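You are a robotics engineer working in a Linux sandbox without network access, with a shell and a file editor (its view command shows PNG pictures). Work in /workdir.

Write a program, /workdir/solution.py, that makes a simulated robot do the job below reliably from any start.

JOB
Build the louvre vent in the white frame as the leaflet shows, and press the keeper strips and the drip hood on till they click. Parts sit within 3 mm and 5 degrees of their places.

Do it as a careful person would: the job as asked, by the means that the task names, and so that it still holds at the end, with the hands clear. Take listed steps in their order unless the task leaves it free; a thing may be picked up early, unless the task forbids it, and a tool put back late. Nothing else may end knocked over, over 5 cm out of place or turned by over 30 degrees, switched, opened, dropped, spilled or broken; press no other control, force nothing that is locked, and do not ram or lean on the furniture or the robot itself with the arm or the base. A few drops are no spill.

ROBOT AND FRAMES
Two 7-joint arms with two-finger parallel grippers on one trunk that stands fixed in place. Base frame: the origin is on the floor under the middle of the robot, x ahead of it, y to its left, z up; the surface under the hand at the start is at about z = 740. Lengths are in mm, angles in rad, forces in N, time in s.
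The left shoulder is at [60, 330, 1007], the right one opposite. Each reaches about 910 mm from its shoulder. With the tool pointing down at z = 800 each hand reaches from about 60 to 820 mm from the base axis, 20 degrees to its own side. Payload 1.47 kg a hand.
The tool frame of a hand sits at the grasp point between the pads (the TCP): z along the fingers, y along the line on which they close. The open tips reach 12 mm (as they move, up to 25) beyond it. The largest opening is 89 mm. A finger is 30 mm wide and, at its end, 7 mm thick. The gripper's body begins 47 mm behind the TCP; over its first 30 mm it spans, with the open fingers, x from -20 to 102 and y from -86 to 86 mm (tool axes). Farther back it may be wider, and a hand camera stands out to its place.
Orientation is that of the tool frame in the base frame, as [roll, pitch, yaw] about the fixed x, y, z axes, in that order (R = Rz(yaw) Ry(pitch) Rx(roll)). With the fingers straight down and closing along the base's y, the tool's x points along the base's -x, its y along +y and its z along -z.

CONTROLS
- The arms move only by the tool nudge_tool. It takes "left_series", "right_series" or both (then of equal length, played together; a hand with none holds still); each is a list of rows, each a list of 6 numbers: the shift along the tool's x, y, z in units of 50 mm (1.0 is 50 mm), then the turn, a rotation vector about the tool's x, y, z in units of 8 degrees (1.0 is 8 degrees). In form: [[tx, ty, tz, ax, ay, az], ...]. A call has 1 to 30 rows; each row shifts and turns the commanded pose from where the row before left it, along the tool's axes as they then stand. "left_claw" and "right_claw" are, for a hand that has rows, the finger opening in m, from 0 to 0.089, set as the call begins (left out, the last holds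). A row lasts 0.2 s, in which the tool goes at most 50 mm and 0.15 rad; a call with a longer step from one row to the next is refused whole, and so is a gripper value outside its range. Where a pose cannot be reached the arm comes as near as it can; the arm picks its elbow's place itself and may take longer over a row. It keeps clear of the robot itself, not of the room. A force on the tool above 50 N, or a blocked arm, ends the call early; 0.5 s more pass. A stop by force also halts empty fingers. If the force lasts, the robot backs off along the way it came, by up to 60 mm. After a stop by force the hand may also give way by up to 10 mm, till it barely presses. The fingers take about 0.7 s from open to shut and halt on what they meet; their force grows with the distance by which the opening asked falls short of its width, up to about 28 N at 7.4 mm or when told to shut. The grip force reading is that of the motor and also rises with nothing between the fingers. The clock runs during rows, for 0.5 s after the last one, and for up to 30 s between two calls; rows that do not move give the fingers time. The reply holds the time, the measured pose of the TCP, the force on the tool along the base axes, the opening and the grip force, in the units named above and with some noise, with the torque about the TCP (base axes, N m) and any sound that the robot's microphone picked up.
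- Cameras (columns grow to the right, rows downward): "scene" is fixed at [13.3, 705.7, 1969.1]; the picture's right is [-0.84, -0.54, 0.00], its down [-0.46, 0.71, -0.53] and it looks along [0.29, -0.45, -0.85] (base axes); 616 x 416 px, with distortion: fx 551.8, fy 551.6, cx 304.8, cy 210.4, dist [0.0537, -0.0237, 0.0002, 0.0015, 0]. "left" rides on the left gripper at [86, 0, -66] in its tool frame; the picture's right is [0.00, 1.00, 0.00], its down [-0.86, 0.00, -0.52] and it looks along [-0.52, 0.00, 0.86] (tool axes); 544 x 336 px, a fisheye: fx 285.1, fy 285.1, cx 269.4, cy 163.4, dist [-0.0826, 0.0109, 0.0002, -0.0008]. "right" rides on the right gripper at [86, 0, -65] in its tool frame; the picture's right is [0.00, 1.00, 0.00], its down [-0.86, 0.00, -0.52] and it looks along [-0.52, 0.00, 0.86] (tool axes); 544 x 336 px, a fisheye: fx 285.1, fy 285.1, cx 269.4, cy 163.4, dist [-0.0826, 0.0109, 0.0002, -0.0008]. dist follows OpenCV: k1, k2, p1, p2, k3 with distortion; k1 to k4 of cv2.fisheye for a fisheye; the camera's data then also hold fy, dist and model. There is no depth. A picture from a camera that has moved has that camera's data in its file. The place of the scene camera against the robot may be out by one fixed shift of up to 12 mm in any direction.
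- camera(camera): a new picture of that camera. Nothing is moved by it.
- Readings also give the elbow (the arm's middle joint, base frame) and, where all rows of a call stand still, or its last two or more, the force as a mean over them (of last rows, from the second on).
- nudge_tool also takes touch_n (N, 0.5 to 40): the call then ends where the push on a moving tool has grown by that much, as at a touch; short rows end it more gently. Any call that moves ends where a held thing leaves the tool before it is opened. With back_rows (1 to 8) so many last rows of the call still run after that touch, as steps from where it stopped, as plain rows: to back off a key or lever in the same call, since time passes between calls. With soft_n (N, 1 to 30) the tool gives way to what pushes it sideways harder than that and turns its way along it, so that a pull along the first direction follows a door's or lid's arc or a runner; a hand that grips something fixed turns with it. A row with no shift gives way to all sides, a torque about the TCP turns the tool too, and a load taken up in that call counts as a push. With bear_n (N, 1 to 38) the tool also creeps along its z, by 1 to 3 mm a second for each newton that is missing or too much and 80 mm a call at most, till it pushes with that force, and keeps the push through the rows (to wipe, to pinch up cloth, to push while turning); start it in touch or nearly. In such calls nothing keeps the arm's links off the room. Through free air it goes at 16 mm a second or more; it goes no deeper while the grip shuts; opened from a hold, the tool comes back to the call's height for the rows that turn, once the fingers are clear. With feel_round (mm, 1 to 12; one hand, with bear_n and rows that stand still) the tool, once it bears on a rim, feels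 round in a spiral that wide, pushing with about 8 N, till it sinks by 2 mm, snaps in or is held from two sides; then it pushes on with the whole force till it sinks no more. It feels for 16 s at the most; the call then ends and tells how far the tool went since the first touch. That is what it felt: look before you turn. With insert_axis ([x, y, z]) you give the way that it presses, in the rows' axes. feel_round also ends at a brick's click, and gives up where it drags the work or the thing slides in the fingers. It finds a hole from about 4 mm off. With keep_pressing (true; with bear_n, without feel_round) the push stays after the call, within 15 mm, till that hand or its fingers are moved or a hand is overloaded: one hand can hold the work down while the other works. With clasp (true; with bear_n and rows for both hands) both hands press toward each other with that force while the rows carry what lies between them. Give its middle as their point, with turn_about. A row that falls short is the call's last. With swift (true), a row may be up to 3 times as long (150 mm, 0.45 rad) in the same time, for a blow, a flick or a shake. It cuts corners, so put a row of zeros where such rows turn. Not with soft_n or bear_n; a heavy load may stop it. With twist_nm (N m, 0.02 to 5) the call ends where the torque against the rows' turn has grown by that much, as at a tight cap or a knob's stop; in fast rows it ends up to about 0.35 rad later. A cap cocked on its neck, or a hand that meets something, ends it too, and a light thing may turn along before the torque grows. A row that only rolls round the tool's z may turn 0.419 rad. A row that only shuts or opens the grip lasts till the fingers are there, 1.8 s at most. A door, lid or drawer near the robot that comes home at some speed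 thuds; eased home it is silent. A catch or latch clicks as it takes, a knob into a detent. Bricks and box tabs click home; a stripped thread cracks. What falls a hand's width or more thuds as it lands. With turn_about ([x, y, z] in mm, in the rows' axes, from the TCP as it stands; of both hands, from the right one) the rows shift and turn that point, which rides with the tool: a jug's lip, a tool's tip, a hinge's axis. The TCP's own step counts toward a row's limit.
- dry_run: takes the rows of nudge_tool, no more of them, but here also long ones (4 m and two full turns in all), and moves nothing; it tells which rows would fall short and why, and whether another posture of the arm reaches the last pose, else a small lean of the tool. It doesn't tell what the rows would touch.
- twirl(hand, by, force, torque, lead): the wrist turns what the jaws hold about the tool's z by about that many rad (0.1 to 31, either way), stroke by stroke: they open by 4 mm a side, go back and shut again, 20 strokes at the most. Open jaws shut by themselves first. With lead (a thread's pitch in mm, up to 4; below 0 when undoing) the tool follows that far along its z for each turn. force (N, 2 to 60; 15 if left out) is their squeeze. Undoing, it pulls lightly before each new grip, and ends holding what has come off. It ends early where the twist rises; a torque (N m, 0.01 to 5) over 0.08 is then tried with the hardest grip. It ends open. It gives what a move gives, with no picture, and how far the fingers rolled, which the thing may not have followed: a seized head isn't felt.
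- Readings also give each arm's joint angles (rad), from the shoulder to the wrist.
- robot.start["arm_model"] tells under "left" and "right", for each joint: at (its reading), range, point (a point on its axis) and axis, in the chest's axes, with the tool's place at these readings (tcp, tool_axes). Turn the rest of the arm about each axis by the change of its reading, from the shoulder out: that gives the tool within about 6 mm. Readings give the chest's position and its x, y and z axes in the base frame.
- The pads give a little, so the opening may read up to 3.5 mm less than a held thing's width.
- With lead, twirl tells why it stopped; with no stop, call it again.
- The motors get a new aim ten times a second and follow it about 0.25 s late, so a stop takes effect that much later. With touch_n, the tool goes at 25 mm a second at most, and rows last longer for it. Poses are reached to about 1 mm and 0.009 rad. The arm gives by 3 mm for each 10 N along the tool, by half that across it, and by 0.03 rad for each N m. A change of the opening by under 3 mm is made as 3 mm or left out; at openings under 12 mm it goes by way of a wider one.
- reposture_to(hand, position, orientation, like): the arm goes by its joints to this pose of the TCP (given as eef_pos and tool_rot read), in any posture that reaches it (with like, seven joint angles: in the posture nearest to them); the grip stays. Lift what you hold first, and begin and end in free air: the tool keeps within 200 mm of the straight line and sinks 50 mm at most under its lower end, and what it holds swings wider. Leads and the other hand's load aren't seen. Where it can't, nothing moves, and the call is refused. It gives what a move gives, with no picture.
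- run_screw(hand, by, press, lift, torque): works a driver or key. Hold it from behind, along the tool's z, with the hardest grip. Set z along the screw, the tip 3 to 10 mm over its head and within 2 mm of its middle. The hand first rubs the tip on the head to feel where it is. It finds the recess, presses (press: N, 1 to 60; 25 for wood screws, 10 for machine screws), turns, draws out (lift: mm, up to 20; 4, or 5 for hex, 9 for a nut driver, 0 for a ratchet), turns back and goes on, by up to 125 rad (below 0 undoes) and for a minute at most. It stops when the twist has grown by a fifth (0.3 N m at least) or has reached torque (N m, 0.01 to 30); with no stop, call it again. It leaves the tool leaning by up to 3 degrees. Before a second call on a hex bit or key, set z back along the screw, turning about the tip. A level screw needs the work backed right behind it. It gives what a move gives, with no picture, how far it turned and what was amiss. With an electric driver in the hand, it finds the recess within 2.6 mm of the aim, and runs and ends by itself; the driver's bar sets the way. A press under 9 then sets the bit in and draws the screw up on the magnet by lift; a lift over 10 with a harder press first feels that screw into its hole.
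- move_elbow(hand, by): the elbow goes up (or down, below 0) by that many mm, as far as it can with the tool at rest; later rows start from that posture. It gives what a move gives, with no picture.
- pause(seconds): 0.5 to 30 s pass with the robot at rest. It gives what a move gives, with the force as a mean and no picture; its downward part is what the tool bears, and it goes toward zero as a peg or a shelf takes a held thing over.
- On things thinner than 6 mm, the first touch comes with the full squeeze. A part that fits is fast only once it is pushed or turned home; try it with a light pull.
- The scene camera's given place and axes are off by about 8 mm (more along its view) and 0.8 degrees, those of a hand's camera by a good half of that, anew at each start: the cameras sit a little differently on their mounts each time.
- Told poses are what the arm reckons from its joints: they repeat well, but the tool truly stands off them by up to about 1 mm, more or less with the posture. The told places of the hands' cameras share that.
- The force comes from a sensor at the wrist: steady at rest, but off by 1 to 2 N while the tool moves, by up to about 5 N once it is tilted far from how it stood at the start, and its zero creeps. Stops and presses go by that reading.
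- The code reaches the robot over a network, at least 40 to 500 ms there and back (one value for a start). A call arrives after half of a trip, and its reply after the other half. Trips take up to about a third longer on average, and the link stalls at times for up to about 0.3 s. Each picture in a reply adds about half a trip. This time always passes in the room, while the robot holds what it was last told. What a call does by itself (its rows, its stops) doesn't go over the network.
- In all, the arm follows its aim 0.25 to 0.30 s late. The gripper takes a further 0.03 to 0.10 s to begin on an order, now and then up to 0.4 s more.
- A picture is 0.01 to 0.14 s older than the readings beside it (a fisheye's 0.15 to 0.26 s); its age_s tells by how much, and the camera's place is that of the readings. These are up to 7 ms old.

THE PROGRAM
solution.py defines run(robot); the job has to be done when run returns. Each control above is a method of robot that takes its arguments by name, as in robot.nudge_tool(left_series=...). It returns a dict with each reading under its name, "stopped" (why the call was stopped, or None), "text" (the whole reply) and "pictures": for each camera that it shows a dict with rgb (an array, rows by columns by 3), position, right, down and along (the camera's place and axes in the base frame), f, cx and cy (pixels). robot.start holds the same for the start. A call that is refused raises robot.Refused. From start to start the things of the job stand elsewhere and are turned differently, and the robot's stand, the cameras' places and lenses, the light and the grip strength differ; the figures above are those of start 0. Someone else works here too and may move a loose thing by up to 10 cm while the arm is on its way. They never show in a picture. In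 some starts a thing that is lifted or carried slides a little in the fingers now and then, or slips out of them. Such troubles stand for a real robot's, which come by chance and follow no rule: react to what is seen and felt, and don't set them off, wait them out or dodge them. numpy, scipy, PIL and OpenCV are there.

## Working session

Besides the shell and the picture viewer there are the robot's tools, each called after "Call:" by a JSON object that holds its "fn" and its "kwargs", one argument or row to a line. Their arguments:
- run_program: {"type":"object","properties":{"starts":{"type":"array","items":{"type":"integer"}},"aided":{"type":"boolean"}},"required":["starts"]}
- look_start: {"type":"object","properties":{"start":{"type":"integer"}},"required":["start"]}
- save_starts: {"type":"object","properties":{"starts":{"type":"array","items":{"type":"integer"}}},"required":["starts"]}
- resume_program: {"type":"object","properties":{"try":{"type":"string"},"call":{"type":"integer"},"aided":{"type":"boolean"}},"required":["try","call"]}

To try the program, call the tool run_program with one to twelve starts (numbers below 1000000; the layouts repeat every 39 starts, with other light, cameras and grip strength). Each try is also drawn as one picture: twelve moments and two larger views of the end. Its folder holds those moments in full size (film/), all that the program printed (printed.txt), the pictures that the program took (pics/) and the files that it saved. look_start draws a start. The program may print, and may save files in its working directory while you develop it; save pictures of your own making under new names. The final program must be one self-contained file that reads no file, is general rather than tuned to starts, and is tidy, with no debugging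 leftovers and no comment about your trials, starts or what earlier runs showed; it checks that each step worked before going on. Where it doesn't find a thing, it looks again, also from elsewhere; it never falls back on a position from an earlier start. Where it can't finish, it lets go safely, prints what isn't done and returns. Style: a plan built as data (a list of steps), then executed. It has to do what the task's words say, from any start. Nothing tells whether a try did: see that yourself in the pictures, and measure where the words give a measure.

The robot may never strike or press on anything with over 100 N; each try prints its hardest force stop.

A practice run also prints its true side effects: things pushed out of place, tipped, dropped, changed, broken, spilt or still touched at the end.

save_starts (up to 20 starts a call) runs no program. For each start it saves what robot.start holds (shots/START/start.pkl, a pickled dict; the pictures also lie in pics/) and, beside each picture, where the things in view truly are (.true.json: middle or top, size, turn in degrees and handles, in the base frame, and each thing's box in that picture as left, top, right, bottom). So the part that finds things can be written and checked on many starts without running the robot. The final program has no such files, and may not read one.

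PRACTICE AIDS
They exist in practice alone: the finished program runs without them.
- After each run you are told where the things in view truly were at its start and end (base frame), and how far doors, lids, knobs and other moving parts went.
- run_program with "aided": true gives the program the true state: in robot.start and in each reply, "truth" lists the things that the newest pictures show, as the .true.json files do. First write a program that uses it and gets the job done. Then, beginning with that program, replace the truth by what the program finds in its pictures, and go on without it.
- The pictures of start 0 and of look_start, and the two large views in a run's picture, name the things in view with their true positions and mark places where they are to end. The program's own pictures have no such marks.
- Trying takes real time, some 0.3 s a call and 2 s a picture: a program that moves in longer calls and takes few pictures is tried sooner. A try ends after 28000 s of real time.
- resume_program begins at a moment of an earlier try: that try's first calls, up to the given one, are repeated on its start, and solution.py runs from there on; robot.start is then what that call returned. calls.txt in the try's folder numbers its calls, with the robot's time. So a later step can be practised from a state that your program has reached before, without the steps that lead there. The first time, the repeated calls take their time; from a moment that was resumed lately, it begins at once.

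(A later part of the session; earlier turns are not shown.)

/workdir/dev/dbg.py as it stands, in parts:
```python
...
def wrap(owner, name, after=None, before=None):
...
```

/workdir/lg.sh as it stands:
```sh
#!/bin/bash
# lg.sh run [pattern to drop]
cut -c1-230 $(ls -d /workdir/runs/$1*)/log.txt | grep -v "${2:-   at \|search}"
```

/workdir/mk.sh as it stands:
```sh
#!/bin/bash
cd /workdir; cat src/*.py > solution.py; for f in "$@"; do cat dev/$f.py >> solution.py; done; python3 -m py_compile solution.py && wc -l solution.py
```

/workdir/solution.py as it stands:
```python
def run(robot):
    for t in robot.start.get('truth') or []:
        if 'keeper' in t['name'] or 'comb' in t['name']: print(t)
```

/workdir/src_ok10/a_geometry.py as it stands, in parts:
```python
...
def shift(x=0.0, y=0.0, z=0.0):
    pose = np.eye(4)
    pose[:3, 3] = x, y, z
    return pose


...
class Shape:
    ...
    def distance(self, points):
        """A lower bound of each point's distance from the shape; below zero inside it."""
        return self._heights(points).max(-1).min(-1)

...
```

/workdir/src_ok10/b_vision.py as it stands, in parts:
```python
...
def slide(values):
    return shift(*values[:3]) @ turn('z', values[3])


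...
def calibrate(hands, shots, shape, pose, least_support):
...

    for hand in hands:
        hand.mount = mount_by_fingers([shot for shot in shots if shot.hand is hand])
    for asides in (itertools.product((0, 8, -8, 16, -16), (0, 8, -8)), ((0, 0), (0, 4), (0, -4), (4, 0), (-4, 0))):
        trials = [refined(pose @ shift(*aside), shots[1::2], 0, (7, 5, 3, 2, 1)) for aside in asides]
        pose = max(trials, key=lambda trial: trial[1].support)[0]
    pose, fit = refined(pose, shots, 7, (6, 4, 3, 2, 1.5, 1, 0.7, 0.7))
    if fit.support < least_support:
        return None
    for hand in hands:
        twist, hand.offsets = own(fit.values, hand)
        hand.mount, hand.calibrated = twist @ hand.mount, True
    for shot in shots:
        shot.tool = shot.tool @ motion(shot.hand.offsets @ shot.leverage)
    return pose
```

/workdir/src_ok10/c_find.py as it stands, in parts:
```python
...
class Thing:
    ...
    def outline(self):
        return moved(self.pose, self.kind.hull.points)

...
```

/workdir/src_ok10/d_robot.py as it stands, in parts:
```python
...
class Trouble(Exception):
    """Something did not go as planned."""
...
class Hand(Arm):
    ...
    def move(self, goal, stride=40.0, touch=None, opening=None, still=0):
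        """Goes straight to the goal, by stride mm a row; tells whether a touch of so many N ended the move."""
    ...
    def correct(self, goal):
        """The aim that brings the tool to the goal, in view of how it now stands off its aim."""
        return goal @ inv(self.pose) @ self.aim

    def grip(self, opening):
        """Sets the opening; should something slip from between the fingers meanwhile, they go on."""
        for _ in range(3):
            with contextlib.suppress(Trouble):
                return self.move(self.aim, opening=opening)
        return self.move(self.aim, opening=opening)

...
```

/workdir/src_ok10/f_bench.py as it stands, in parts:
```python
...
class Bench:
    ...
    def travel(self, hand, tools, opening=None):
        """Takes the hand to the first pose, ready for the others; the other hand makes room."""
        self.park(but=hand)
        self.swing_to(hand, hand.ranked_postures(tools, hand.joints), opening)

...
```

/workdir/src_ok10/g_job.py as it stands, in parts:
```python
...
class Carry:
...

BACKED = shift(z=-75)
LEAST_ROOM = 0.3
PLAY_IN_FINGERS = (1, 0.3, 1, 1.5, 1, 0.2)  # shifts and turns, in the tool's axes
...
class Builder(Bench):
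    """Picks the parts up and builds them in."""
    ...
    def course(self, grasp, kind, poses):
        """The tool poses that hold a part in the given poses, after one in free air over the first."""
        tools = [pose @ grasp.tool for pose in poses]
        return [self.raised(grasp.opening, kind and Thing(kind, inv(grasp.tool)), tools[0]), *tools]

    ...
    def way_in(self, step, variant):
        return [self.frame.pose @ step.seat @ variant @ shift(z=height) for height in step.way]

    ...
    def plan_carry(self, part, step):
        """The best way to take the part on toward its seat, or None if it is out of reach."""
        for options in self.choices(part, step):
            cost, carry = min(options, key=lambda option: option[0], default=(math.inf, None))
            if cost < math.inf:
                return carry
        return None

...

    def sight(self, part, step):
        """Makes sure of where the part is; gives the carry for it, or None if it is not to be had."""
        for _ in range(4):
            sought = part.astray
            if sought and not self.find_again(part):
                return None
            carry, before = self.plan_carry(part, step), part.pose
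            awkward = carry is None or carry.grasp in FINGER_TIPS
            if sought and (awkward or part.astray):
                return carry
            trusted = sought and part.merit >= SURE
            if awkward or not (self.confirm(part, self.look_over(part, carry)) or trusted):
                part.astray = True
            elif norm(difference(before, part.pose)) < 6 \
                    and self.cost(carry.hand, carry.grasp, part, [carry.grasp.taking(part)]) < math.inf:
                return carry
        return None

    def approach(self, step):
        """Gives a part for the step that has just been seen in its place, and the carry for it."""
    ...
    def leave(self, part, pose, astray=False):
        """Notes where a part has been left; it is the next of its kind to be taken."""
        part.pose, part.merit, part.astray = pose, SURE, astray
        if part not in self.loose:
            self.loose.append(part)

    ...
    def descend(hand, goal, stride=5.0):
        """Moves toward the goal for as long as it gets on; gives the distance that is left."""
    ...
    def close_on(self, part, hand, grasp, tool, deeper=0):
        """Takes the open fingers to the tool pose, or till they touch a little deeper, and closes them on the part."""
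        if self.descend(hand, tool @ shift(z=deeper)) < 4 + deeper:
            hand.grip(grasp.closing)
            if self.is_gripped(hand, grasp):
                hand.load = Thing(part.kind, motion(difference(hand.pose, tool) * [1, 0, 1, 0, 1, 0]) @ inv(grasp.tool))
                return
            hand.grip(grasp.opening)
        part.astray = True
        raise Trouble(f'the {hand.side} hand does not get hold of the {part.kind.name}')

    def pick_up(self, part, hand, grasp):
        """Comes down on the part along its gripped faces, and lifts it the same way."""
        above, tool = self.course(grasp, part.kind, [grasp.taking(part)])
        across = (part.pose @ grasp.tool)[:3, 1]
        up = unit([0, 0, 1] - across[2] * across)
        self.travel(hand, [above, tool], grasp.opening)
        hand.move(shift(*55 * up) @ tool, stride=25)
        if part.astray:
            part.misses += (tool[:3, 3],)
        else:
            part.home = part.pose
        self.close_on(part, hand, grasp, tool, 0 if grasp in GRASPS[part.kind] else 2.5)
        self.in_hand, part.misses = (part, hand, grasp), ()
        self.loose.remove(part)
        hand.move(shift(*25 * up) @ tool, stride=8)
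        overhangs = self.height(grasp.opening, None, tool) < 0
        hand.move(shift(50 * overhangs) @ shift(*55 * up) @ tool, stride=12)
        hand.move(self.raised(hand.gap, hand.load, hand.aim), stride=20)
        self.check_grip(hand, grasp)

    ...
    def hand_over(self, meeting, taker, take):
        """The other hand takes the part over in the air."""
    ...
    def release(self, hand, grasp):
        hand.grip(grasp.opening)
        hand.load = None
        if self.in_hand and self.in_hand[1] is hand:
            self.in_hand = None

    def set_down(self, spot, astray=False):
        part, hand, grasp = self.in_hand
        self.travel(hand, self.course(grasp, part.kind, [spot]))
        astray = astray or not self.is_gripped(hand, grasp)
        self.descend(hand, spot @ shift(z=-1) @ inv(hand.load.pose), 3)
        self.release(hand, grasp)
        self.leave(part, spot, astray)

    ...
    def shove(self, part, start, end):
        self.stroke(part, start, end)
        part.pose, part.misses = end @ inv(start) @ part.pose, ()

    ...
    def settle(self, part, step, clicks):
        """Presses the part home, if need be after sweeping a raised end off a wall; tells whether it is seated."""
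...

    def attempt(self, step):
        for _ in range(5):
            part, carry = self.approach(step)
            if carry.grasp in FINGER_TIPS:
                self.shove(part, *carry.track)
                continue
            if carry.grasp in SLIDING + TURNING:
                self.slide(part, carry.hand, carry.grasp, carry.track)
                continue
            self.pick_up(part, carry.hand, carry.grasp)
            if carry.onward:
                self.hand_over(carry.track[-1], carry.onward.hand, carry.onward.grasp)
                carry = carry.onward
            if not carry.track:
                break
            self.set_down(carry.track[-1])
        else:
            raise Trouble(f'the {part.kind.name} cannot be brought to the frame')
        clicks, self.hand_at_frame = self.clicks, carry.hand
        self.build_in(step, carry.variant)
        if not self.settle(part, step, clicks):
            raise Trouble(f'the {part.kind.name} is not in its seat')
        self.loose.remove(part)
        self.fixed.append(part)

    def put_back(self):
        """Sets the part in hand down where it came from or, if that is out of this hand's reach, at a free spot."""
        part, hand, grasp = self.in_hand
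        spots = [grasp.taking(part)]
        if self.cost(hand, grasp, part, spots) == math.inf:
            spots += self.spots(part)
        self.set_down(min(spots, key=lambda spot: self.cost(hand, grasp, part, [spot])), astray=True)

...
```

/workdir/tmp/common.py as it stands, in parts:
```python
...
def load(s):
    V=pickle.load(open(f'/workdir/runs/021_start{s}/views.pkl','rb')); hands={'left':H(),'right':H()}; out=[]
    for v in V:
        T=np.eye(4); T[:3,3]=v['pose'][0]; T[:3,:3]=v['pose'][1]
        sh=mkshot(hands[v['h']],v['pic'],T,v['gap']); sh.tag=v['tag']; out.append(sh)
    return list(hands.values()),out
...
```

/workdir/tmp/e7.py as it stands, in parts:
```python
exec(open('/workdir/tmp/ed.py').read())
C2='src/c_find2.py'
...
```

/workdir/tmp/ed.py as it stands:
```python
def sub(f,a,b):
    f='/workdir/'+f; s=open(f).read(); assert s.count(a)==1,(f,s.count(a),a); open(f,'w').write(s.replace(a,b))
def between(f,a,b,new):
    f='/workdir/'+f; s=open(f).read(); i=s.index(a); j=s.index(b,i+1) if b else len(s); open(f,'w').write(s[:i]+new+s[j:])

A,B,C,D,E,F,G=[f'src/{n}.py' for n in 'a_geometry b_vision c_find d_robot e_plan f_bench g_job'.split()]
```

```bash
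cd /workdir && python3 - <<'E'
exec(open('/workdir/tmp/ed.py').read())
sub(G, """BACKED = shift(z=-75)
""", """NO_CARRY = Carry(None, None)  # for a part that has slipped from the fingers right into its seat
BACKED = shift(z=-75)
""")
sub(G, """    def sight(self, part, step):
""", """    def has_dropped_in(self, part, step):
        seated = Thing(part.kind, self.frame.pose @ step.seat)
        return part.kind in (SCREEN, SLAT) and seated.distance(part.outline()).max() < 2.5

    def sight(self, part, step):
""")
sub(G, """                return None
            carry, before = self.plan_carry(part, step), part.pose
""", """                return None
            if sought and self.has_dropped_in(part, step):
                return NO_CARRY
            carry, before = self.plan_carry(part, step), part.pose
""")
sub(G, """        hand.move(shift(*25 * up) @ tool, stride=8)
        overhangs""", """        if hand.move(shift(*25 * up) @ tool, stride=5, touch=15):
            hand.move(tool, stride=5)
            self.release(hand, grasp)
            self.leave(part, part.pose, astray=True)
            raise Trouble(f'the {part.kind.name} is stuck')
        overhangs""")
sub(G, """        hand.grip(grasp.closing)
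        with contextlib.suppress(Trouble):
            for pose in track:""", """        for wider in (8, 4, 0):  # in steps, as a finger that rides up a slope wedges the hand off the table
            hand.grip(grasp.closing + wider)
        with contextlib.suppress(Trouble):
            for pose in track:""")
between(G, "    def attempt(self, step):", "    def put_back(self):", '''    def fetch(self, step):
        """Gets a part into a hand that can take it to its seat, if need be in stages; gives it and the last carry."""
        for _ in range(5):
            part, carry = self.approach(step)
            if carry is NO_CARRY:
                return part, carry
            if carry.grasp in FINGER_TIPS:
                self.shove(part, *carry.track)
                continue
            if carry.grasp in SLIDING + TURNING:
                self.slide(part, carry.hand, carry.grasp, carry.track)
                continue
            self.pick_up(part, carry.hand, carry.grasp)
            if carry.onward:
                self.hand_over(carry.track[-1], carry.onward.hand, carry.onward.grasp)
                carry = carry.onward
            if not carry.track:
                return part, carry
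            self.set_down(carry.track[-1])
        raise Trouble(f'the {step.kind.name} cannot be brought to the frame')

    def attempt(self, step):
        part, carry = self.fetch(step)
        clicks, self.hand_at_frame = self.clicks, carry.hand
        if carry is NO_CARRY:
            self.leave(part, self.frame.pose @ step.seat)
        else:
            self.build_in(step, carry.variant)
        if not self.settle(part, step, clicks):
            raise Trouble(f'the {part.kind.name} is not in its seat')
        self.loose.remove(part)
        self.fixed.append(part)

''')
E
cat > dev/dropin.py <<'E'

# ---- deliberate drops just over the seat
_build_in = Builder.build_in
DROPIN = {}
def build_in(b, step, variant):
    if 'rng' not in DROPIN:
        r = DROPIN['rng'] = np.random.default_rng(int(b.frame.pose[0, 3] * 1000) + 5)
        DROPIN['todo'] = {0, 3, int(r.integers(4, 7)), int(r.integers(7, 9))}
    i = [k for k, s in enumerate(PLAN) if s is step][0]
    if i not in DROPIN['todo']: return _build_in(b, step, variant)
    DROPIN['todo'].remove(i); r = DROPIN['rng']
    part, hand, grasp = b.in_hand
    way = b.way_in(step, variant)
    b.travel(hand, b.course(grasp, part.kind, way))
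    h = r.choice([-20, -8, 0, 10]) if part.kind is SLAT else r.choice([-15, 0])
    hand.move(way[0] @ shift(z=8) @ inv(hand.load.pose), stride=10, still=2)
    b.descend(hand, hand.correct(way[0] @ shift(z=h) @ inv(hand.load.pose)), 4)
    hand.grip(25); log('DROP', part.kind.name, 'h', h)
    hand.move(way[0] @ shift(z=20) @ inv(hand.load.pose), stride=10)
    raise Trouble('dropped')
Builder.build_in = build_in
wrap(Builder, 'has_dropped_in', lambda r, b, part, step: log(' dropped in?', r, '%.1f' % Thing(part.kind, b.frame.pose @ step.seat).distance(part.outline()).max()))
E
./mk.sh dbg dropin; awk 'length>120' src/*.py
```

```text
2043 solution.py
```

Call:
{"fn": "run_program", "kwargs": {
  "starts": [27,23,8,13,31,36],
  "aided": true
}}

```text
start 27: the program ran to its end; ended at 1359 s after 815 calls; force stops 0; side effects: none; picture: runs/068_start27/film.png
truly, at the start (base frame, mm): insect screen middle [514.0, -388.0, 748.0], turned 125.0 degrees; black slat comb middle [531.0, -126.0, 767.0], turned -90.0 degrees; black slat comb middle [531.0, -178.0, 767.0], turned -90.0 degrees; louvre slat middle [431.0, 305.0, 764.0], turned -90.0 degrees; louvre slat middle [461.0, 305.0, 764.0], turned -90.0 degrees; louvre slat middle [491.0, 305.0, 764.0], turned -90.0 degrees; louvre slat middle [521.0, 305.0, 764.0], turned -90.0 degrees; louvre slat middle [551.0, 305.0, 764.0], turned -90.0 degrees; louvre slat middle [581.0, 305.0, 764.0], turned -90.0 degrees; louvre slat middle [611.0, 305.0, 764.0], turned -90.0 degrees; white keeper strip middle [665.0, 322.0, 746.0], turned -3.0 degrees; white keeper strip middle [818.0, 394.0, 746.0], turned -13.0 degrees; drip hood middle [782.0, -321.0, 747.0], turned -13.0 degrees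; label middle [579.0, 565.0, 815.0], turned -90.0 degrees
truly, at the end (base frame, mm): insect screen middle [566.0, 35.0, 761.0], turned -90.0 degrees; black slat comb middle [567.0, 124.0, 777.0], turned -90.0 degrees; black slat comb middle [565.0, -53.0, 777.0], turned -90.0 degrees; louvre slat middle [431.0, 305.0, 764.0], turned -90.0 degrees; louvre slat middle [461.0, 305.0, 764.0], turned -90.0 degrees; louvre slat middle [645.0, 39.0, 787.0], turned -87.0 degrees; louvre slat middle [520.0, 303.0, 764.0], turned -90.0 degrees; louvre slat middle [551.0, 305.0, 764.0], turned -90.0 degrees; louvre slat middle [581.0, 305.0, 764.0], turned -90.0 degrees; louvre slat middle [611.0, 305.0, 764.0], turned -90.0 degrees; white keeper strip middle [665.0, 322.0, 746.0], turned -3.0 degrees; white keeper strip middle [818.0, 394.0, 746.0], turned -13.0 degrees; drip hood middle [782.0, -321.0, 747.0], turned -13.0 degrees; label middle [579.0, 565.0, 815.0], turned -90.0 degrees; mailer right front ear middle [437.0, 770.0, 741.0], turned to -0.0 degrees (shut 90.0, open 0.0); mailer right inner wall middle [521.0, 697.0, 741.0], turned to 0.0 degrees (shut 90.0, open 0.0)
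truly, parts that move: mailer right front ear turns from 90 (shut) to 0 (open) degrees: -0 at the start, -0 to -0 on the way, -0 at the end; mailer right inner wall turns from 90 (shut) to 0 (open) degrees: 0 at the start, 0 to 0 on the way, 0 at the end
Stopped: the slat does not go in. Not done: slide slat 1 into its slots; slide slat 2 into its slots; slide slat 3 into its slots; slide slat 4 into its slots; slide slat 5 into its slots; slide slat 6 into its slots; start the last slat in its slots by the near wall and let it slide home; press a keeper strip onto the left comb; press a keeper strip onto the right comb; press the drip hood onto the far wall

start 23: the program ran to its end; ended at 2225 s after 1450 calls; force stops 0; side effects: none; picture: runs/068_start23/film.png
truly, at the start (base frame, mm): insect screen middle [510.0, -434.0, 748.0], turned -151.0 degrees; black slat comb middle [531.0, -176.0, 767.0], turned -90.0 degrees; black slat comb middle [656.0, -315.0, 763.0], turned -178.0 degrees; louvre slat middle [431.0, 255.0, 764.0], turned -90.0 degrees; louvre slat middle [461.0, 255.0, 764.0], turned -90.0 degrees; louvre slat middle [491.0, 255.0, 764.0], turned -90.0 degrees; louvre slat middle [521.0, 255.0, 764.0], turned -90.0 degrees; louvre slat middle [551.0, 255.0, 764.0], turned -90.0 degrees; louvre slat middle [581.0, 255.0, 764.0], turned -90.0 degrees; louvre slat middle [611.0, 255.0, 764.0], turned -90.0 degrees; white keeper strip middle [662.0, 292.0, 746.0], turned 2.0 degrees; white keeper strip middle [803.0, 295.0, 746.0], turned 75.0 degrees; drip hood middle [764.0, -332.0, 747.0], turned 29.0 degrees; label middle [579.0, 515.0, 815.0], turned -90.0 degrees; label feeder middle [617.0, 515.0, 777.0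], turned -90.0 degrees
truly, at the end (base frame, mm): insect screen middle [566.0, -16.0, 761.0], turned 90.0 degrees; black slat comb middle [567.0, -104.0, 776.0], turned -90.0 degrees; black slat comb middle [567.0, 73.0, 776.0], turned -90.0 degrees; louvre slat middle [570.0, -16.0, 779.0], turned 90.0 degrees; louvre slat middle [513.0, 5.0, 784.0], turned 96.0 degrees; louvre slat middle [597.0, -16.0, 779.0], turned 90.0 degrees; louvre slat middle [651.0, -15.0, 779.0], turned -90.0 degrees; louvre slat middle [624.0, -16.0, 779.0], turned -90.0 degrees; louvre slat middle [543.0, -16.0, 779.0], turned 90.0 degrees; louvre slat middle [489.0, -15.0, 779.0], turned 90.0 degrees; white keeper strip middle [658.0, 292.0, 746.0], turned 2.0 degrees; white keeper strip middle [803.0, 295.0, 746.0], turned 75.0 degrees; drip hood middle [764.0, -332.0, 747.0], turned 29.0 degrees; label middle [579.0, 515.0, 815.0], turned -90.0 degrees; mailer right front ear middle [437.0, 720.0, 741.0], turned to -0.0 degrees (shut 90.0, open 0.0); mailer right outer wall middle [521.0, 712.0, 741.0], turned to 0.0 degrees (shut 90.0, open 0.0)
truly, parts that move: mailer right front ear turns from 90 (shut) to 0 (open) degrees: -0 at the start, -0 to -0 on the way, -0 at the end; mailer right inner wall turns from 90 (shut) to 0 (open) degrees: 0 at the start, 0 to 0 on the way, 0 at the end; mailer right outer wall turns from 90 (shut) to 0 (open) degrees: 0 at the start, 0 to 0 on the way, 0 at the end
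Stopped: the keeper strip does not go in. Not done: press a keeper strip onto the left comb; press a keeper strip onto the right comb; press the drip hood onto the far wall

start 8: the program ran to its end; ended at 1509 s after 822 calls; force stops 0; side effects: none; picture: runs/068_start8/film.png
truly, at the start (base frame, mm): insect screen middle [518.0, -367.0, 748.0], turned 85.0 degrees; black slat comb middle [481.0, -176.0, 767.0], turned -90.0 degrees; black slat comb middle [481.0, -228.0, 767.0], turned -90.0 degrees; louvre slat middle [381.0, 255.0, 764.0], turned -90.0 degrees; louvre slat middle [411.0, 255.0, 764.0], turned -90.0 degrees; louvre slat middle [441.0, 255.0, 764.0], turned -90.0 degrees; louvre slat middle [471.0, 255.0, 764.0], turned -90.0 degrees; louvre slat middle [501.0, 255.0, 764.0], turned -90.0 degrees; louvre slat middle [531.0, 255.0, 764.0], turned -90.0 degrees; louvre slat middle [561.0, 255.0, 764.0], turned -90.0 degrees; white keeper strip middle [619.0, 256.0, 746.0], turned 3.0 degrees; white keeper strip middle [690.0, 304.0, 746.0], turned -7.0 degrees; drip hood middle [781.0, -325.0, 747.0], turned -2.0 degrees; label middle [529.0, 515.0, 815.0], turned -90.0 degrees; label feeder middle [567.0, 515.0, 777.0], turned -90.0 degrees
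truly, at the end (base frame, mm): insect screen middle [517.0, -16.0, 761.0], turned 90.0 degrees; black slat comb middle [516.0, 73.0, 776.0], turned -90.0 degrees; black slat comb middle [517.0, -103.0, 776.0], turned -90.0 degrees; louvre slat middle [546.0, -15.0, 779.0], turned 90.0 degrees; louvre slat middle [573.0, -16.0, 779.0], turned -90.0 degrees; louvre slat middle [600.0, -15.0, 779.0], turned -90.0 degrees; louvre slat middle [492.0, -16.0, 779.0], turned 90.0 degrees; louvre slat middle [465.0, -16.0, 779.0], turned 90.0 degrees; louvre slat middle [519.0, -15.0, 779.0], turned -90.0 degrees; louvre slat middle [438.0, -15.0, 779.0], turned -90.0 degrees; white keeper strip middle [516.0, 73.0, 803.0], turned 90.0 degrees; white keeper strip middle [517.0, -103.0, 803.0], turned -90.0 degrees; drip hood middle [632.0, -15.0, 796.0], turned -90.0 degrees; label middle [529.0, 515.0, 815.0], turned -90.0 degrees; mailer right front ear middle [387.0, 720.0, 741.0], turned to -0.0 degrees (shut 90.0, open 0.0); mailer right inner wall middle [471.0, 647.0, 741.0], turned to 0.0 degrees (shut 90.0, open 0.0)
truly, parts that move: mailer right front ear turns from 90 (shut) to 0 (open) degrees: -0 at the start, -0 to -0 on the way, -0 at the end; mailer right inner wall turns from 90 (shut) to 0 (open) degrees: 0 at the start, 0 to 0 on the way, 0 at the end; mailer right wall top turns from 90 (shut) to 0 (open) degrees: 0 at the start, 0 to 0 on the way, 0 at the end
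The louvre vent is built.

start 13: the program ran to its end; ended at 1309 s after 687 calls; force stops 0; side effects: none; picture: runs/068_start13/film.png
truly, at the start (base frame, mm): insect screen middle [484.0, -484.0, 748.0], turned -32.0 degrees; black slat comb middle [481.0, -226.0, 767.0], turned -90.0 degrees; black slat comb middle [481.0, -278.0, 767.0], turned -90.0 degrees; louvre slat middle [381.0, 205.0, 764.0], turned -90.0 degrees; louvre slat middle [411.0, 205.0, 764.0], turned -90.0 degrees; louvre slat middle [441.0, 205.0, 764.0], turned -90.0 degrees; louvre slat middle [471.0, 205.0, 764.0], turned -90.0 degrees; louvre slat middle [501.0, 205.0, 764.0], turned -90.0 degrees; louvre slat middle [531.0, 205.0, 764.0], turned -90.0 degrees; louvre slat middle [561.0, 205.0, 764.0], turned -90.0 degrees; white keeper strip middle [611.0, 207.0, 746.0], turned 9.0 degrees; white keeper strip middle [682.0, 141.0, 746.0], turned 10.0 degrees; drip hood middle [757.0, -356.0, 747.0], turned 115.0 degrees; label middle [529.0, 465.0, 815.0], turned -90.0 degrees; label feeder middle [567.0, 465.0, 777.0], turned -90.0 degrees
truly, at the end (base frame, mm): insect screen middle [516.0, -66.0, 761.0], turned 90.0 degrees; black slat comb middle [517.0, 23.0, 776.0], turned -90.0 degrees; black slat comb middle [516.0, -154.0, 776.0], turned -90.0 degrees; louvre slat middle [438.0, -66.0, 779.0], turned -90.0 degrees; louvre slat middle [546.0, -64.0, 779.0], turned -90.0 degrees; louvre slat middle [573.0, -65.0, 779.0], turned 90.0 degrees; louvre slat middle [600.0, -66.0, 779.0], turned -90.0 degrees; louvre slat middle [465.0, -64.0, 779.0], turned -90.0 degrees; louvre slat middle [519.0, -64.0, 779.0], turned -90.0 degrees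; louvre slat middle [492.0, -65.0, 779.0], turned -90.0 degrees; white keeper strip middle [516.0, -154.0, 803.0], turned 90.0 degrees; white keeper strip middle [517.0, 23.0, 803.0], turned 90.0 degrees; drip hood middle [632.0, -65.0, 796.0], turned -90.0 degrees; label middle [529.0, 465.0, 815.0], turned -90.0 degrees; mailer right front ear middle [387.0, 670.0, 741.0], turned to -0.0 degrees (shut 90.0, open 0.0); mailer right inner wall middle [471.0, 597.0, 741.0], turned to 0.0 degrees (shut 90.0, open 0.0)
truly, parts that move: mailer right front ear turns from 90 (shut) to 0 (open) degrees: -0 at the start, -0 to -0 on the way, -0 at the end; mailer right inner wall turns from 90 (shut) to 0 (open) degrees: 0 at the start, 0 to 0 on the way, 0 at the end
The louvre vent is built.

start 31: the program ran to its end; ended at 1374 s after 813 calls; force stops 0; side effects: none; picture: runs/068_start31/film.png
truly, at the start (base frame, mm): insect screen middle [496.0, -337.0, 748.0], turned -127.0 degrees; black slat comb middle [481.0, -76.0, 767.0], turned -90.0 degrees; black slat comb middle [481.0, -128.0, 767.0], turned -90.0 degrees; louvre slat middle [381.0, 355.0, 764.0], turned -90.0 degrees; louvre slat middle [411.0, 355.0, 764.0], turned -90.0 degrees; louvre slat middle [441.0, 355.0, 764.0], turned -90.0 degrees; louvre slat middle [471.0, 355.0, 764.0], turned -90.0 degrees; louvre slat middle [501.0, 355.0, 764.0], turned -90.0 degrees; louvre slat middle [531.0, 355.0, 764.0], turned -90.0 degrees; louvre slat middle [561.0, 355.0, 764.0], turned -90.0 degrees; white keeper strip middle [605.0, 347.0, 746.0], turned -2.0 degrees; white keeper strip middle [745.0, 378.0, 746.0], turned -107.0 degrees; drip hood middle [753.0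, -211.0, 747.0], turned -166.0 degrees
truly, at the end (base frame, mm): insect screen middle [515.0, 84.0, 761.0], turned -90.0 degrees; black slat comb middle [517.0, 173.0, 777.0], turned -90.0 degrees; black slat comb middle [517.0, -3.0, 777.0], turned -90.0 degrees; louvre slat middle [381.0, 355.0, 764.0], turned -90.0 degrees; louvre slat middle [412.0, 357.0, 764.0], turned -90.0 degrees; louvre slat middle [601.0, 84.0, 779.0], turned -90.0 degrees; louvre slat middle [471.0, 355.0, 764.0], turned -90.0 degrees; louvre slat middle [501.0, 355.0, 764.0], turned -90.0 degrees; louvre slat middle [531.0, 355.0, 764.0], turned -90.0 degrees; louvre slat middle [561.0, 355.0, 764.0], turned -90.0 degrees; white keeper strip middle [605.0, 347.0, 746.0], turned -2.0 degrees; white keeper strip middle [745.0, 378.0, 746.0], turned -107.0 degrees; drip hood middle [753.0, -211.0, 747.0], turned -166.0 degrees; label middle [529.0, 615.0, 815.0], turned -90.0 degrees; label feeder middle [567.0, 615.0, 777.0], turned -90.0 degrees; mailer right inner wall middle [471.0, 747.0, 741.0], turned to 0.0 degrees (shut 90.0, open 0.0)
truly, parts that move: mailer right inner wall turns from 90 (shut) to 0 (open) degrees: 0 at the start, 0 to 0 on the way, 0 at the end
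Stopped: the slat does not go in. Not done: slide slat 1 into its slots; slide slat 2 into its slots; slide slat 3 into its slots; slide slat 4 into its slots; slide slat 5 into its slots; slide slat 6 into its slots; start the last slat in its slots by the near wall and let it slide home; press a keeper strip onto the left comb; press a keeper strip onto the right comb; press the drip hood onto the far wall

start 36: the program ran to its end; ended at 1293 s after 705 calls; force stops 0; side effects: none; picture: runs/068_start36/film.png
truly, at the start (base frame, mm): insect screen middle [441.0, -347.0, 748.0], turned 57.0 degrees; black slat comb middle [431.0, -126.0, 767.0], turned -90.0 degrees; black slat comb middle [431.0, -178.0, 767.0], turned -90.0 degrees; louvre slat middle [331.0, 305.0, 764.0], turned -90.0 degrees; louvre slat middle [361.0, 305.0, 764.0], turned -90.0 degrees; louvre slat middle [391.0, 305.0, 764.0], turned -90.0 degrees; louvre slat middle [421.0, 305.0, 764.0], turned -90.0 degrees; louvre slat middle [451.0, 305.0, 764.0], turned -90.0 degrees; louvre slat middle [481.0, 305.0, 764.0], turned -90.0 degrees; louvre slat middle [511.0, 305.0, 764.0], turned -90.0 degrees; white keeper strip middle [554.0, 290.0, 746.0], turned 1.0 degrees; white keeper strip middle [660.0, 218.0, 746.0], turned -7.0 degrees; drip hood middle [685.0, -286.0, 747.0], turned 151.0 degrees
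truly, at the end (base frame, mm): insect screen middle [467.0, 34.0, 761.0], turned -90.0 degrees; black slat comb middle [466.0, -54.0, 776.0], turned -90.0 degrees; black slat comb middle [466.0, 124.0, 776.0], turned -90.0 degrees; louvre slat middle [389.0, 35.0, 779.0], turned 90.0 degrees; louvre slat middle [497.0, 36.0, 779.0], turned -90.0 degrees; louvre slat middle [551.0, 34.0, 779.0], turned -90.0 degrees; louvre slat middle [470.0, 34.0, 779.0], turned 90.0 degrees; louvre slat middle [416.0, 35.0, 779.0], turned -90.0 degrees; louvre slat middle [443.0, 34.0, 779.0], turned -90.0 degrees; louvre slat middle [524.0, 34.0, 779.0], turned -90.0 degrees; white keeper strip middle [466.0, -54.0, 803.0], turned 90.0 degrees; white keeper strip middle [466.0, 124.0, 803.0], turned -90.0 degrees; drip hood middle [582.0, 35.0, 796.0], turned -90.0 degrees; label middle [479.0, 565.0, 815.0], turned -90.0 degrees; label feeder middle [517.0, 565.0, 777.0], turned -90.0 degrees; mailer right inner wall middle [421.0, 697.0, 741.0], turned to 0.0 degrees (shut 90.0, open 0.0)
truly, parts that move: mailer right inner wall turns from 90 (shut) to 0 (open) degrees: 0 at the start, 0 to 0 on the way, 0 at the end; mailer right lid wing turns from 90 (shut) to 0 (open) degrees: 0 at the start, 0 to 0 on the way, 0 at the end
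The louvre vent is built.
```

```bash
cd /workdir && for s in 27 31; do echo "=== $s"; ./lg.sh 068_start$s | awk '/slide slat 1/{f=1} f' | grep -v "lead_in ->\|confirm" | head -48 | cut -c1-190; done
```

```text
=== 27
191 == slide slat 1 into its slots t 352.2
191  plan (491.4 304.4 745.0|89.9) left grasp(0 0 43|lean -0 -0|yaw 180) w3 lean 0 0.7s
199     other posture [-0.23 -0.02  0.29  2.3   0.01  0.86 -1.52] [-0.11 -0.02  0.17  2.3   0.    0.85 -1.51]
205  picked gap 2.8 grip 25.6
209 DROP slat h -8
210    TROUBLE in attempt dropped
211 == slide slat 1 into its slots t 384.0
228   hunt 4s [136, 119, 86, 55]
243   hunt 3s [115, 94, 90, 62, 60, 51]
260   hunt 3s [112, 111, 110, 109, 76, 74]
260  find_again True slat [651.2  34.5 787.3] tilt 57 pitch -5 astray True merit 2.00  true [645.0, 35.0, 787.0] tilt 37
260  dropped in? False 14.2
260  plan (667.1 36.2 777.0|-86.8) None
260  plan (521.2 304.4 745.0|89.9) left grasp(-3 0 51|lean -15 -0|yaw 180) w3 lean 0 0.7s
262     other posture [ 0.15  0.09  0.02  2.15 -0.32  0.97  0.36] [ 0.01  0.09  0.16  2.15 -0.33  0.97  0.37]
272  picked gap 2.8 grip 24.9
322    TROUBLE in build_in the slat does not go in
327 == slide slat 1 into its slots t 582.1
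333     other posture [ 0.07  0.09  0.2   2.08 -0.22  1.03 -1.19] [ 0.19  0.09  0.08  2.08 -0.2   1.03 -1.2 ]
339     other posture [ 0.13  0.05 -0.29  2.12  0.22  1.    1.29] [ 0.    0.06 -0.16  2.12  0.21  1.    1.3 ]
344   hunt 4s [176, 176, 174, 165, 165, 165]
344  find_again True slat [521.7 303.2 763.6] tilt 1 pitch -1 astray True merit 2.00  true [522.0, 304.0, 764.0] tilt 0
344  dropped in? False 269.3
344  plan (521.9 302.9 744.6|90.0) left grasp(-3 0 51|lean -15 -0|yaw 180) w3 lean 0 0.6s
352  picked gap 2.8 grip 25.1
402    TROUBLE in build_in the slat does not go in
407 == slide slat 1 into its slots t 708.5
419     other posture [-0.38  0.05  0.23  2.13  0.19  1.    1.31] [-0.25  0.05  0.1   2.13  0.2   1.    1.3 ]
424   hunt 4s [194, 181, 181, 181, 179, 177]
424  find_again True slat [521.  304.  762.3] tilt 2 pitch 0 astray True merit 2.00  true [520.0, 304.0, 764.0] tilt 2
424  dropped in? False 269.8
424  plan (521.7 304.1 743.3|89.9) left grasp(3 -0 51|lean 15 -0|yaw -0) w3 lean 0 0.7s
426     other posture [-0.39  0.05  0.34  2.22  0.31  0.88  1.31] [-0.51  0.05  0.47  2.21  0.3   0.89  1.32]
432  picked gap 2.8 grip 25.1
483    TROUBLE in build_in the slat does not go in
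489 == slide slat 1 into its slots t 836.5
492     other posture [ 0.07  0.09  0.2   2.08 -0.21  1.03 -1.19] [ 0.2   0.08  0.07  2.08 -0.2   1.03 -1.2 ]
498     other posture [ 0.14  0.05 -0.3   2.13  0.22  1.    1.29] [ 0.01  0.05 -0.17  2.13  0.21  1.    1.29]
506   hunt 5s [160, 154, 134, 131, 117, 116]
506  find_again True slat [519.2 304.7 764. ] tilt 0 pitch -0 astray False merit 2.00  true [520.0, 305.0, 764.0] tilt 4
506  dropped in? False 270.4
506  plan (519.2 304.7 745.0|90.4) left grasp(-3 0 51|lean -15 -0|yaw 180) w3 lean 0 0.7s
517  picked gap 2.8 grip 24.8
566    TROUBLE in build_in the slat does not go in
571 == slide slat 1 into its slots t 969.6
583     other posture [ 0.06  0.05 -0.23  2.13  0.22  1.    1.29] [-0.06  0.04 -0.1   2.13  0.21  1.    1.29]
588   hunt 4s [190, 188, 179, 167, 142, 142]
588  find_again True slat [521.1 304.  762.1] tilt 2 pitch -0 astray True merit 2.00  true [521.0, 305.0, 764.0] tilt 2
=== 31
220 == slide slat 1 into its slots t 413.7
220  plan (441.4 354.8 744.9|90.0) left grasp(0 0 43|lean -0 -0|yaw 180) w3 lean 0 0.6s
234  picked gap 2.7 grip 24.9
238 DROP slat h -8
239    TROUBLE in attempt dropped
240 == slide slat 1 into its slots t 445.6
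257   hunt 4s [212, 191, 113, 103, 76, 63]
257  find_again True slat [605.7  83.2 783.1] tilt 55 pitch 0 astray True merit 2.00  true [601.0, 84.0, 779.0] tilt 37
257  dropped in? False 13.0
257  plan (621.4 83.2 772.4|89.9) None
257  plan (411.3 354.9 744.9|90.1) left grasp(0 0 48|lean -0 -0|yaw 180) w3 lean 0 0.8s
268  picked gap 2.7 grip 25.2
317    TROUBLE in build_in the slat does not go in
322 == slide slat 1 into its slots t 599.0
339   hunt 4s [187, 187, 187, 187, 186, 153]
339  find_again True slat [411.7 354.2 763.9] tilt 0 pitch -0 astray False merit 2.00  true [411.0, 355.0, 764.0] tilt 0
339  dropped in? False 269.5
339  plan (411.7 354.2 744.9|-89.6) left grasp(0 0 48|lean -0 -0|yaw 180) w3 lean 0 0.7s
350  picked gap 2.7 grip 24.8
399    TROUBLE in build_in the slat does not go in
404 == slide slat 1 into its slots t 726.6
421   hunt 4s [198, 198, 198, 198, 197, 167]
421  find_again True slat [411.9 354.3 763.9] tilt 0 pitch -0 astray False merit 2.00  true [411.0, 355.0, 764.0] tilt 0
421  dropped in? False 269.6
421  plan (411.9 354.3 744.9|90.4) left grasp(0 0 48|lean 0 -0|yaw -0) w3 lean 0 0.7s
432  picked gap 2.7 grip 25.2
481    TROUBLE in build_in the slat does not go in
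486 == slide slat 1 into its slots t 858.7
503   hunt 4s [161, 161, 161, 159, 159, 143]
503  find_again True slat [412.  354.2 763.9] tilt 0 pitch 0 astray False merit 2.00  true [411.0, 355.0, 764.0] tilt 0
503  dropped in? False 269.6
503  plan (412.0 354.2 744.9|90.1) left grasp(0 0 48|lean -0 -0|yaw 180) w3 lean 0 0.8s
514  picked gap 2.7 grip 24.1
563    TROUBLE in build_in the slat does not go in
568 == slide slat 1 into its slots t 990.4
585   hunt 4s [180, 180, 179, 179, 179, 163]
585  find_again True slat [412.  354.7 763.9] tilt 0 pitch 0 astray False merit 2.00  true [411.0, 355.0, 764.0] tilt 0
585  dropped in? False 270.0
585  plan (412.0 354.7 744.9|90.1) left grasp(0 0 48|lean -0 -0|yaw 180) w3 lean 0 0.8s
596  picked gap 2.7 grip 24.7
645    TROUBLE in build_in the slat does not go in
649 == slide slat 1 into its slots t 1116.2
666   hunt 4s [174, 173, 173, 173, 173, 164]
666  find_again True slat [409.5 354.5 763.9] tilt 0 pitch 0 astray False merit 2.00  true [410.0, 355.0, 764.0] tilt 5
666  dropped in? False 269.8
666  plan (409.5 354.5 744.9|89.9) left grasp(0 0 48|lean -0 -0|yaw 180) w3 lean 0 0.7s
677  picked gap 2.7 grip 25.6
727    TROUBLE in build_in the slat does not go in
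```

```bash
cd /workdir && for s in 23 8 13 36; do echo "=== $s"; ./lg.sh 068_start$s | grep "==\|DROP\|dropped in\|find_again\|TROUBLE\|STOP\|hunt" | awk '!(/==/ && prev ~ /==/){if(prev)print prev} {prev=$0} END{print prev}' | head -50 | cut -c1-170; done
```

```text
=== 23
 85 == lay the insect screen into the frame t 153.8
100 DROP screen h 0
101    TROUBLE in attempt dropped
102 == lay the insect screen into the frame t 201.5
119   hunt 5s [143]
119  find_again True screen [566.3 -14.7 761.1] tilt 0 pitch -0 astray True merit 2.00  true [566.0, -15.0, 761.0] tilt 0
119  dropped in? True 0.9
190 == slide slat 1 into its slots t 338.6
207 DROP slat h 0
208    TROUBLE in attempt dropped
209 == slide slat 1 into its slots t 367.6
227   hunt 3s [61, 60, 58]
244   hunt 3s [75, 72, 72, 71, 62]
260   hunt 3s [65, 63, 58, 54, 51]
260  find_again True slat [644.7 -13.1 787.1] tilt 39 pitch 5 astray True merit 2.00  true [645.0, -13.0, 787.0] tilt 37
260  dropped in? False 19.2
338 == slide slat 4 into its slots t 573.5
356 DROP slat h -8
357    TROUBLE in attempt dropped
358 == slide slat 4 into its slots t 603.3
376   hunt 3s [84, 80, 71, 70, 63, 51]
391   hunt 3s [83, 81, 66, 64, 55]
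408   hunt 3s [101, 85, 73]
408  find_again True slat [570.1 -21.  781.3] tilt 33 pitch 1 astray True merit 2.00  true [570.0, -15.0, 779.0] tilt 37
408  dropped in? False 6.2
474 == slide slat 6 into its slots t 799.2
492 DROP slat h 0
493    TROUBLE in attempt dropped
494 == slide slat 6 into its slots t 828.7
511   hunt 3s [95, 79, 72, 66, 64, 61]
526   hunt 3s [102, 73, 72, 72, 57]
543   hunt 3s [153, 101, 100, 94, 94, 93]
543  find_again True slat [516.4 -40.5 778.4] tilt 34 pitch -0 astray True merit 2.00  true [516.0, -16.0, 779.0] tilt 37
543  dropped in? False 25.5
611 == press a keeper strip onto the left comb t 1028.2
688    TROUBLE in build_in the keeper strip does not go in
695 == press a keeper strip onto the left comb t 1145.5
712   hunt 7s [437, 437, 437, 437, 437, 392]
712  find_again True keeper strip [662.5 291.2 746. ] tilt 0 pitch 0 astray False merit 2.00  true [662.0, 291.0, 746.0] tilt 0
712  dropped in? False 314.5
806    TROUBLE in build_in the keeper strip does not go in
812 == press a keeper strip onto the left comb t 1310.2
829   hunt 7s [416, 416, 416, 416, 416, 390]
829  find_again True keeper strip [661.7 291.  746. ] tilt 0 pitch 0 astray False merit 2.00  true [662.0, 291.0, 746.0] tilt 0
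829  dropped in? False 314.4
920    TROUBLE in build_in the keeper strip does not go in
925 == press a keeper strip onto the left comb t 1470.4
942   hunt 7s [437, 437, 437, 437, 437, 407]
942  find_again True keeper strip [661.6 291.9 746. ] tilt 0 pitch -0 astray False merit 2.00  true [662.0, 292.0, 746.0] tilt 0
942  dropped in? False 315.3
=== 8
 85 == lay the insect screen into the frame t 170.8
 95     STOP stopped in row 3 (right hand): the held thing left the tool; the commanded pose is now the measured one
 95    TROUBLE in pick_up the right hand was stopped: stopped in row 3 (right hand): the held thing left the tool; the commanded pose is now the measured one
 96 == lay the insect screen into the frame t 209.1
113   hunt 10s [769, 769, 769, 769, 769, 647]
113  find_again True screen [ 518.1 -367.   748.5] tilt 0 pitch -0 astray False merit 2.00  true [518.0, -367.0, 748.0] tilt 0
113  dropped in? False 360.2
128 DROP screen h 0
129    TROUBLE in attempt dropped
130 == lay the insect screen into the frame t 269.7
147   hunt 5s [86]
163   hunt 4s [155, 154, 102, 94, 92, 89]
163  find_again True screen [516.9 -15.8 761.4] tilt 0 pitch -0 astray True merit 2.00  true [516.0, -16.0, 761.0] tilt 0
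163  dropped in? True 1.1
235 == slide slat 1 into its slots t 455.0
252 DROP slat h 0
253    TROUBLE in attempt dropped
254 == slide slat 1 into its slots t 486.1
272   hunt 3s [209, 182, 181, 177, 121, 110]
272  find_again True slat [573.2 -15.9 808.8] tilt 38 pitch 5 astray True merit 2.00  true [573.0, -16.0, 809.0] tilt 42
272  dropped in? False 51.6
294 == slide slat 2 into its slots t 559.4
311 DROP slat h 10
312    TROUBLE in attempt dropped
313 == slide slat 2 into its slots t 588.8
330   hunt 3s [182, 181, 181, 180, 179, 179]
330  find_again True slat [531.8 -15.9 800.7] tilt 90 pitch -0 astray True merit 2.00  true [532.0, -16.0, 802.0] tilt 90
330  dropped in? False 38.2
370 == slide slat 3 into its slots t 696.3
382     STOP stopped in row 1 (left hand): the held thing left the tool; the commanded pose is now the measured one
382    TROUBLE in pick_up the left hand was stopped: stopped in row 1 (left hand): the held thing left the tool; the commanded pose is now the measured one
383 == slide slat 3 into its slots t 716.9
400   hunt 4s [178, 176, 175, 174, 174, 173]
400  find_again True slat [382.1 255.3 764.4] tilt 3 pitch 0 astray True merit 2.00  true [382.0, 255.0, 764.0] tilt 3
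400  dropped in? False 270.3
477 == slide slat 6 into its slots t 880.8
495 DROP slat h -8
496    TROUBLE in attempt dropped
497 == slide slat 6 into its slots t 913.0
515   hunt 4s [146, 134, 125, 125, 96, 96]
515  find_again True slat [465.9   2.1 780.7] tilt 34 pitch -0 astray True merit 2.00  true [466.0, -15.0, 779.0] tilt 37
515  dropped in? False 17.2
578    TROUBLE in attempt the slat is not in its seat
578 == slide slat 6 into its slots t 1068.9
596   hunt 3s [159, 157, 126, 75, 52]
596  find_again True slat [463.  -23.4 784.3] tilt 37 pitch -7 astray True merit 2.00  true [462.0, -23.0, 784.0] tilt 38
596  dropped in? False 19.3
678 == press a keeper strip onto the right comb t 1244.0
691    TROUBLE in pick_up the part has slipped in the fingers
692 == press a keeper strip onto the right comb t 1268.2
=== 13
 85 == lay the insect screen into the frame t 172.4
100 DROP screen h -15
101    TROUBLE in attempt dropped
102 == lay the insect screen into the frame t 224.0
119   hunt 5s [201, 61]
119  find_again True screen [515.9 -65.8 761.3] tilt 0 pitch 0 astray True merit 2.00  true [516.0, -66.0, 761.0] tilt 0
119  dropped in? True 0.6
191 == slide slat 1 into its slots t 373.9
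208 DROP slat h -8
209    TROUBLE in attempt dropped
210 == slide slat 1 into its slots t 407.2
228   hunt 3s [131, 123, 105, 97, 96, 64]
245   hunt 3s [85, 75, 65, 61, 59, 53]
261   hunt 4s [158, 156, 153, 148, 131, 123]
261  find_again True slat [600.9 -69.4 778.3] tilt 34 pitch 0 astray True merit 2.00  true [600.0, -64.0, 779.0] tilt 37
261  dropped in? False 3.7
329 == slide slat 3 into its slots t 635.7
347 DROP slat h 10
348    TROUBLE in attempt dropped
349 == slide slat 3 into its slots t 669.6
366   hunt 3s [185, 185, 185, 184, 184, 183]
366  find_again True slat [509.7 -65.9 800.5] tilt 90 pitch -0 astray True merit 2.00  true [510.0, -66.0, 802.0] tilt 90
366  dropped in? False 33.6
460 == slide slat 6 into its slots t 880.9
478 DROP slat h 10
479    TROUBLE in attempt dropped
480 == slide slat 6 into its slots t 912.0
497   hunt 4s [228, 228, 227, 227, 197, 197]
497  find_again True slat [423.1 -66.2 801.4] tilt 95 pitch 0 astray True merit 2.00  true [424.0, -66.0, 801.0] tilt 90
497  dropped in? False 38.2
628 == press the drip hood onto the far wall t 1185.5
=== 36
 84 == lay the insect screen into the frame t 155.4
100 DROP screen h -15
101    TROUBLE in attempt dropped
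102 == lay the insect screen into the frame t 208.4
119   hunt 5s [189, 187]
119  find_again True screen [466.9  34.7 761.1] tilt 0 pitch -0 astray True merit 2.00  true [467.0, 34.0, 761.0] tilt 0
119  dropped in? True 0.9
193 == slide slat 1 into its slots t 371.0
211 DROP slat h 0
212    TROUBLE in attempt dropped
213 == slide slat 1 into its slots t 407.1
230   hunt 3s [191, 191, 191, 191, 190, 189]
230  find_again True slat [522.6  35.9 801.7] tilt 95 pitch 0 astray True merit 2.00  true [522.0, 35.0, 802.0] tilt 90
230  dropped in? False 29.4
298 == slide slat 3 into its slots t 562.5
315 DROP slat h 10
316    TROUBLE in attempt dropped
317 == slide slat 3 into its slots t 591.8
334   hunt 3s [148, 147, 146, 146, 146, 146]
334  find_again True slat [453.2  34.6 801.5] tilt 96 pitch -0 astray True merit 2.00  true [453.0, 34.0, 802.0] tilt 90
334  dropped in? False 39.6
420 == slide slat 5 into its slots t 786.5
437 DROP slat h -8
438    TROUBLE in attempt dropped
439 == slide slat 5 into its slots t 817.5
456   hunt 3s [131, 106, 84, 82, 73, 71]
471   hunt 3s [63, 54]
488   hunt 3s [117, 106, 85, 81, 65, 57]
488  find_again True slat [442.8  32.3 781.1] tilt 35 pitch 3 astray True merit 2.00  true [443.0, 35.0, 779.0] tilt 37
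488  dropped in? False 6.1
646 == press the drip hood onto the far wall t 1166.8
```

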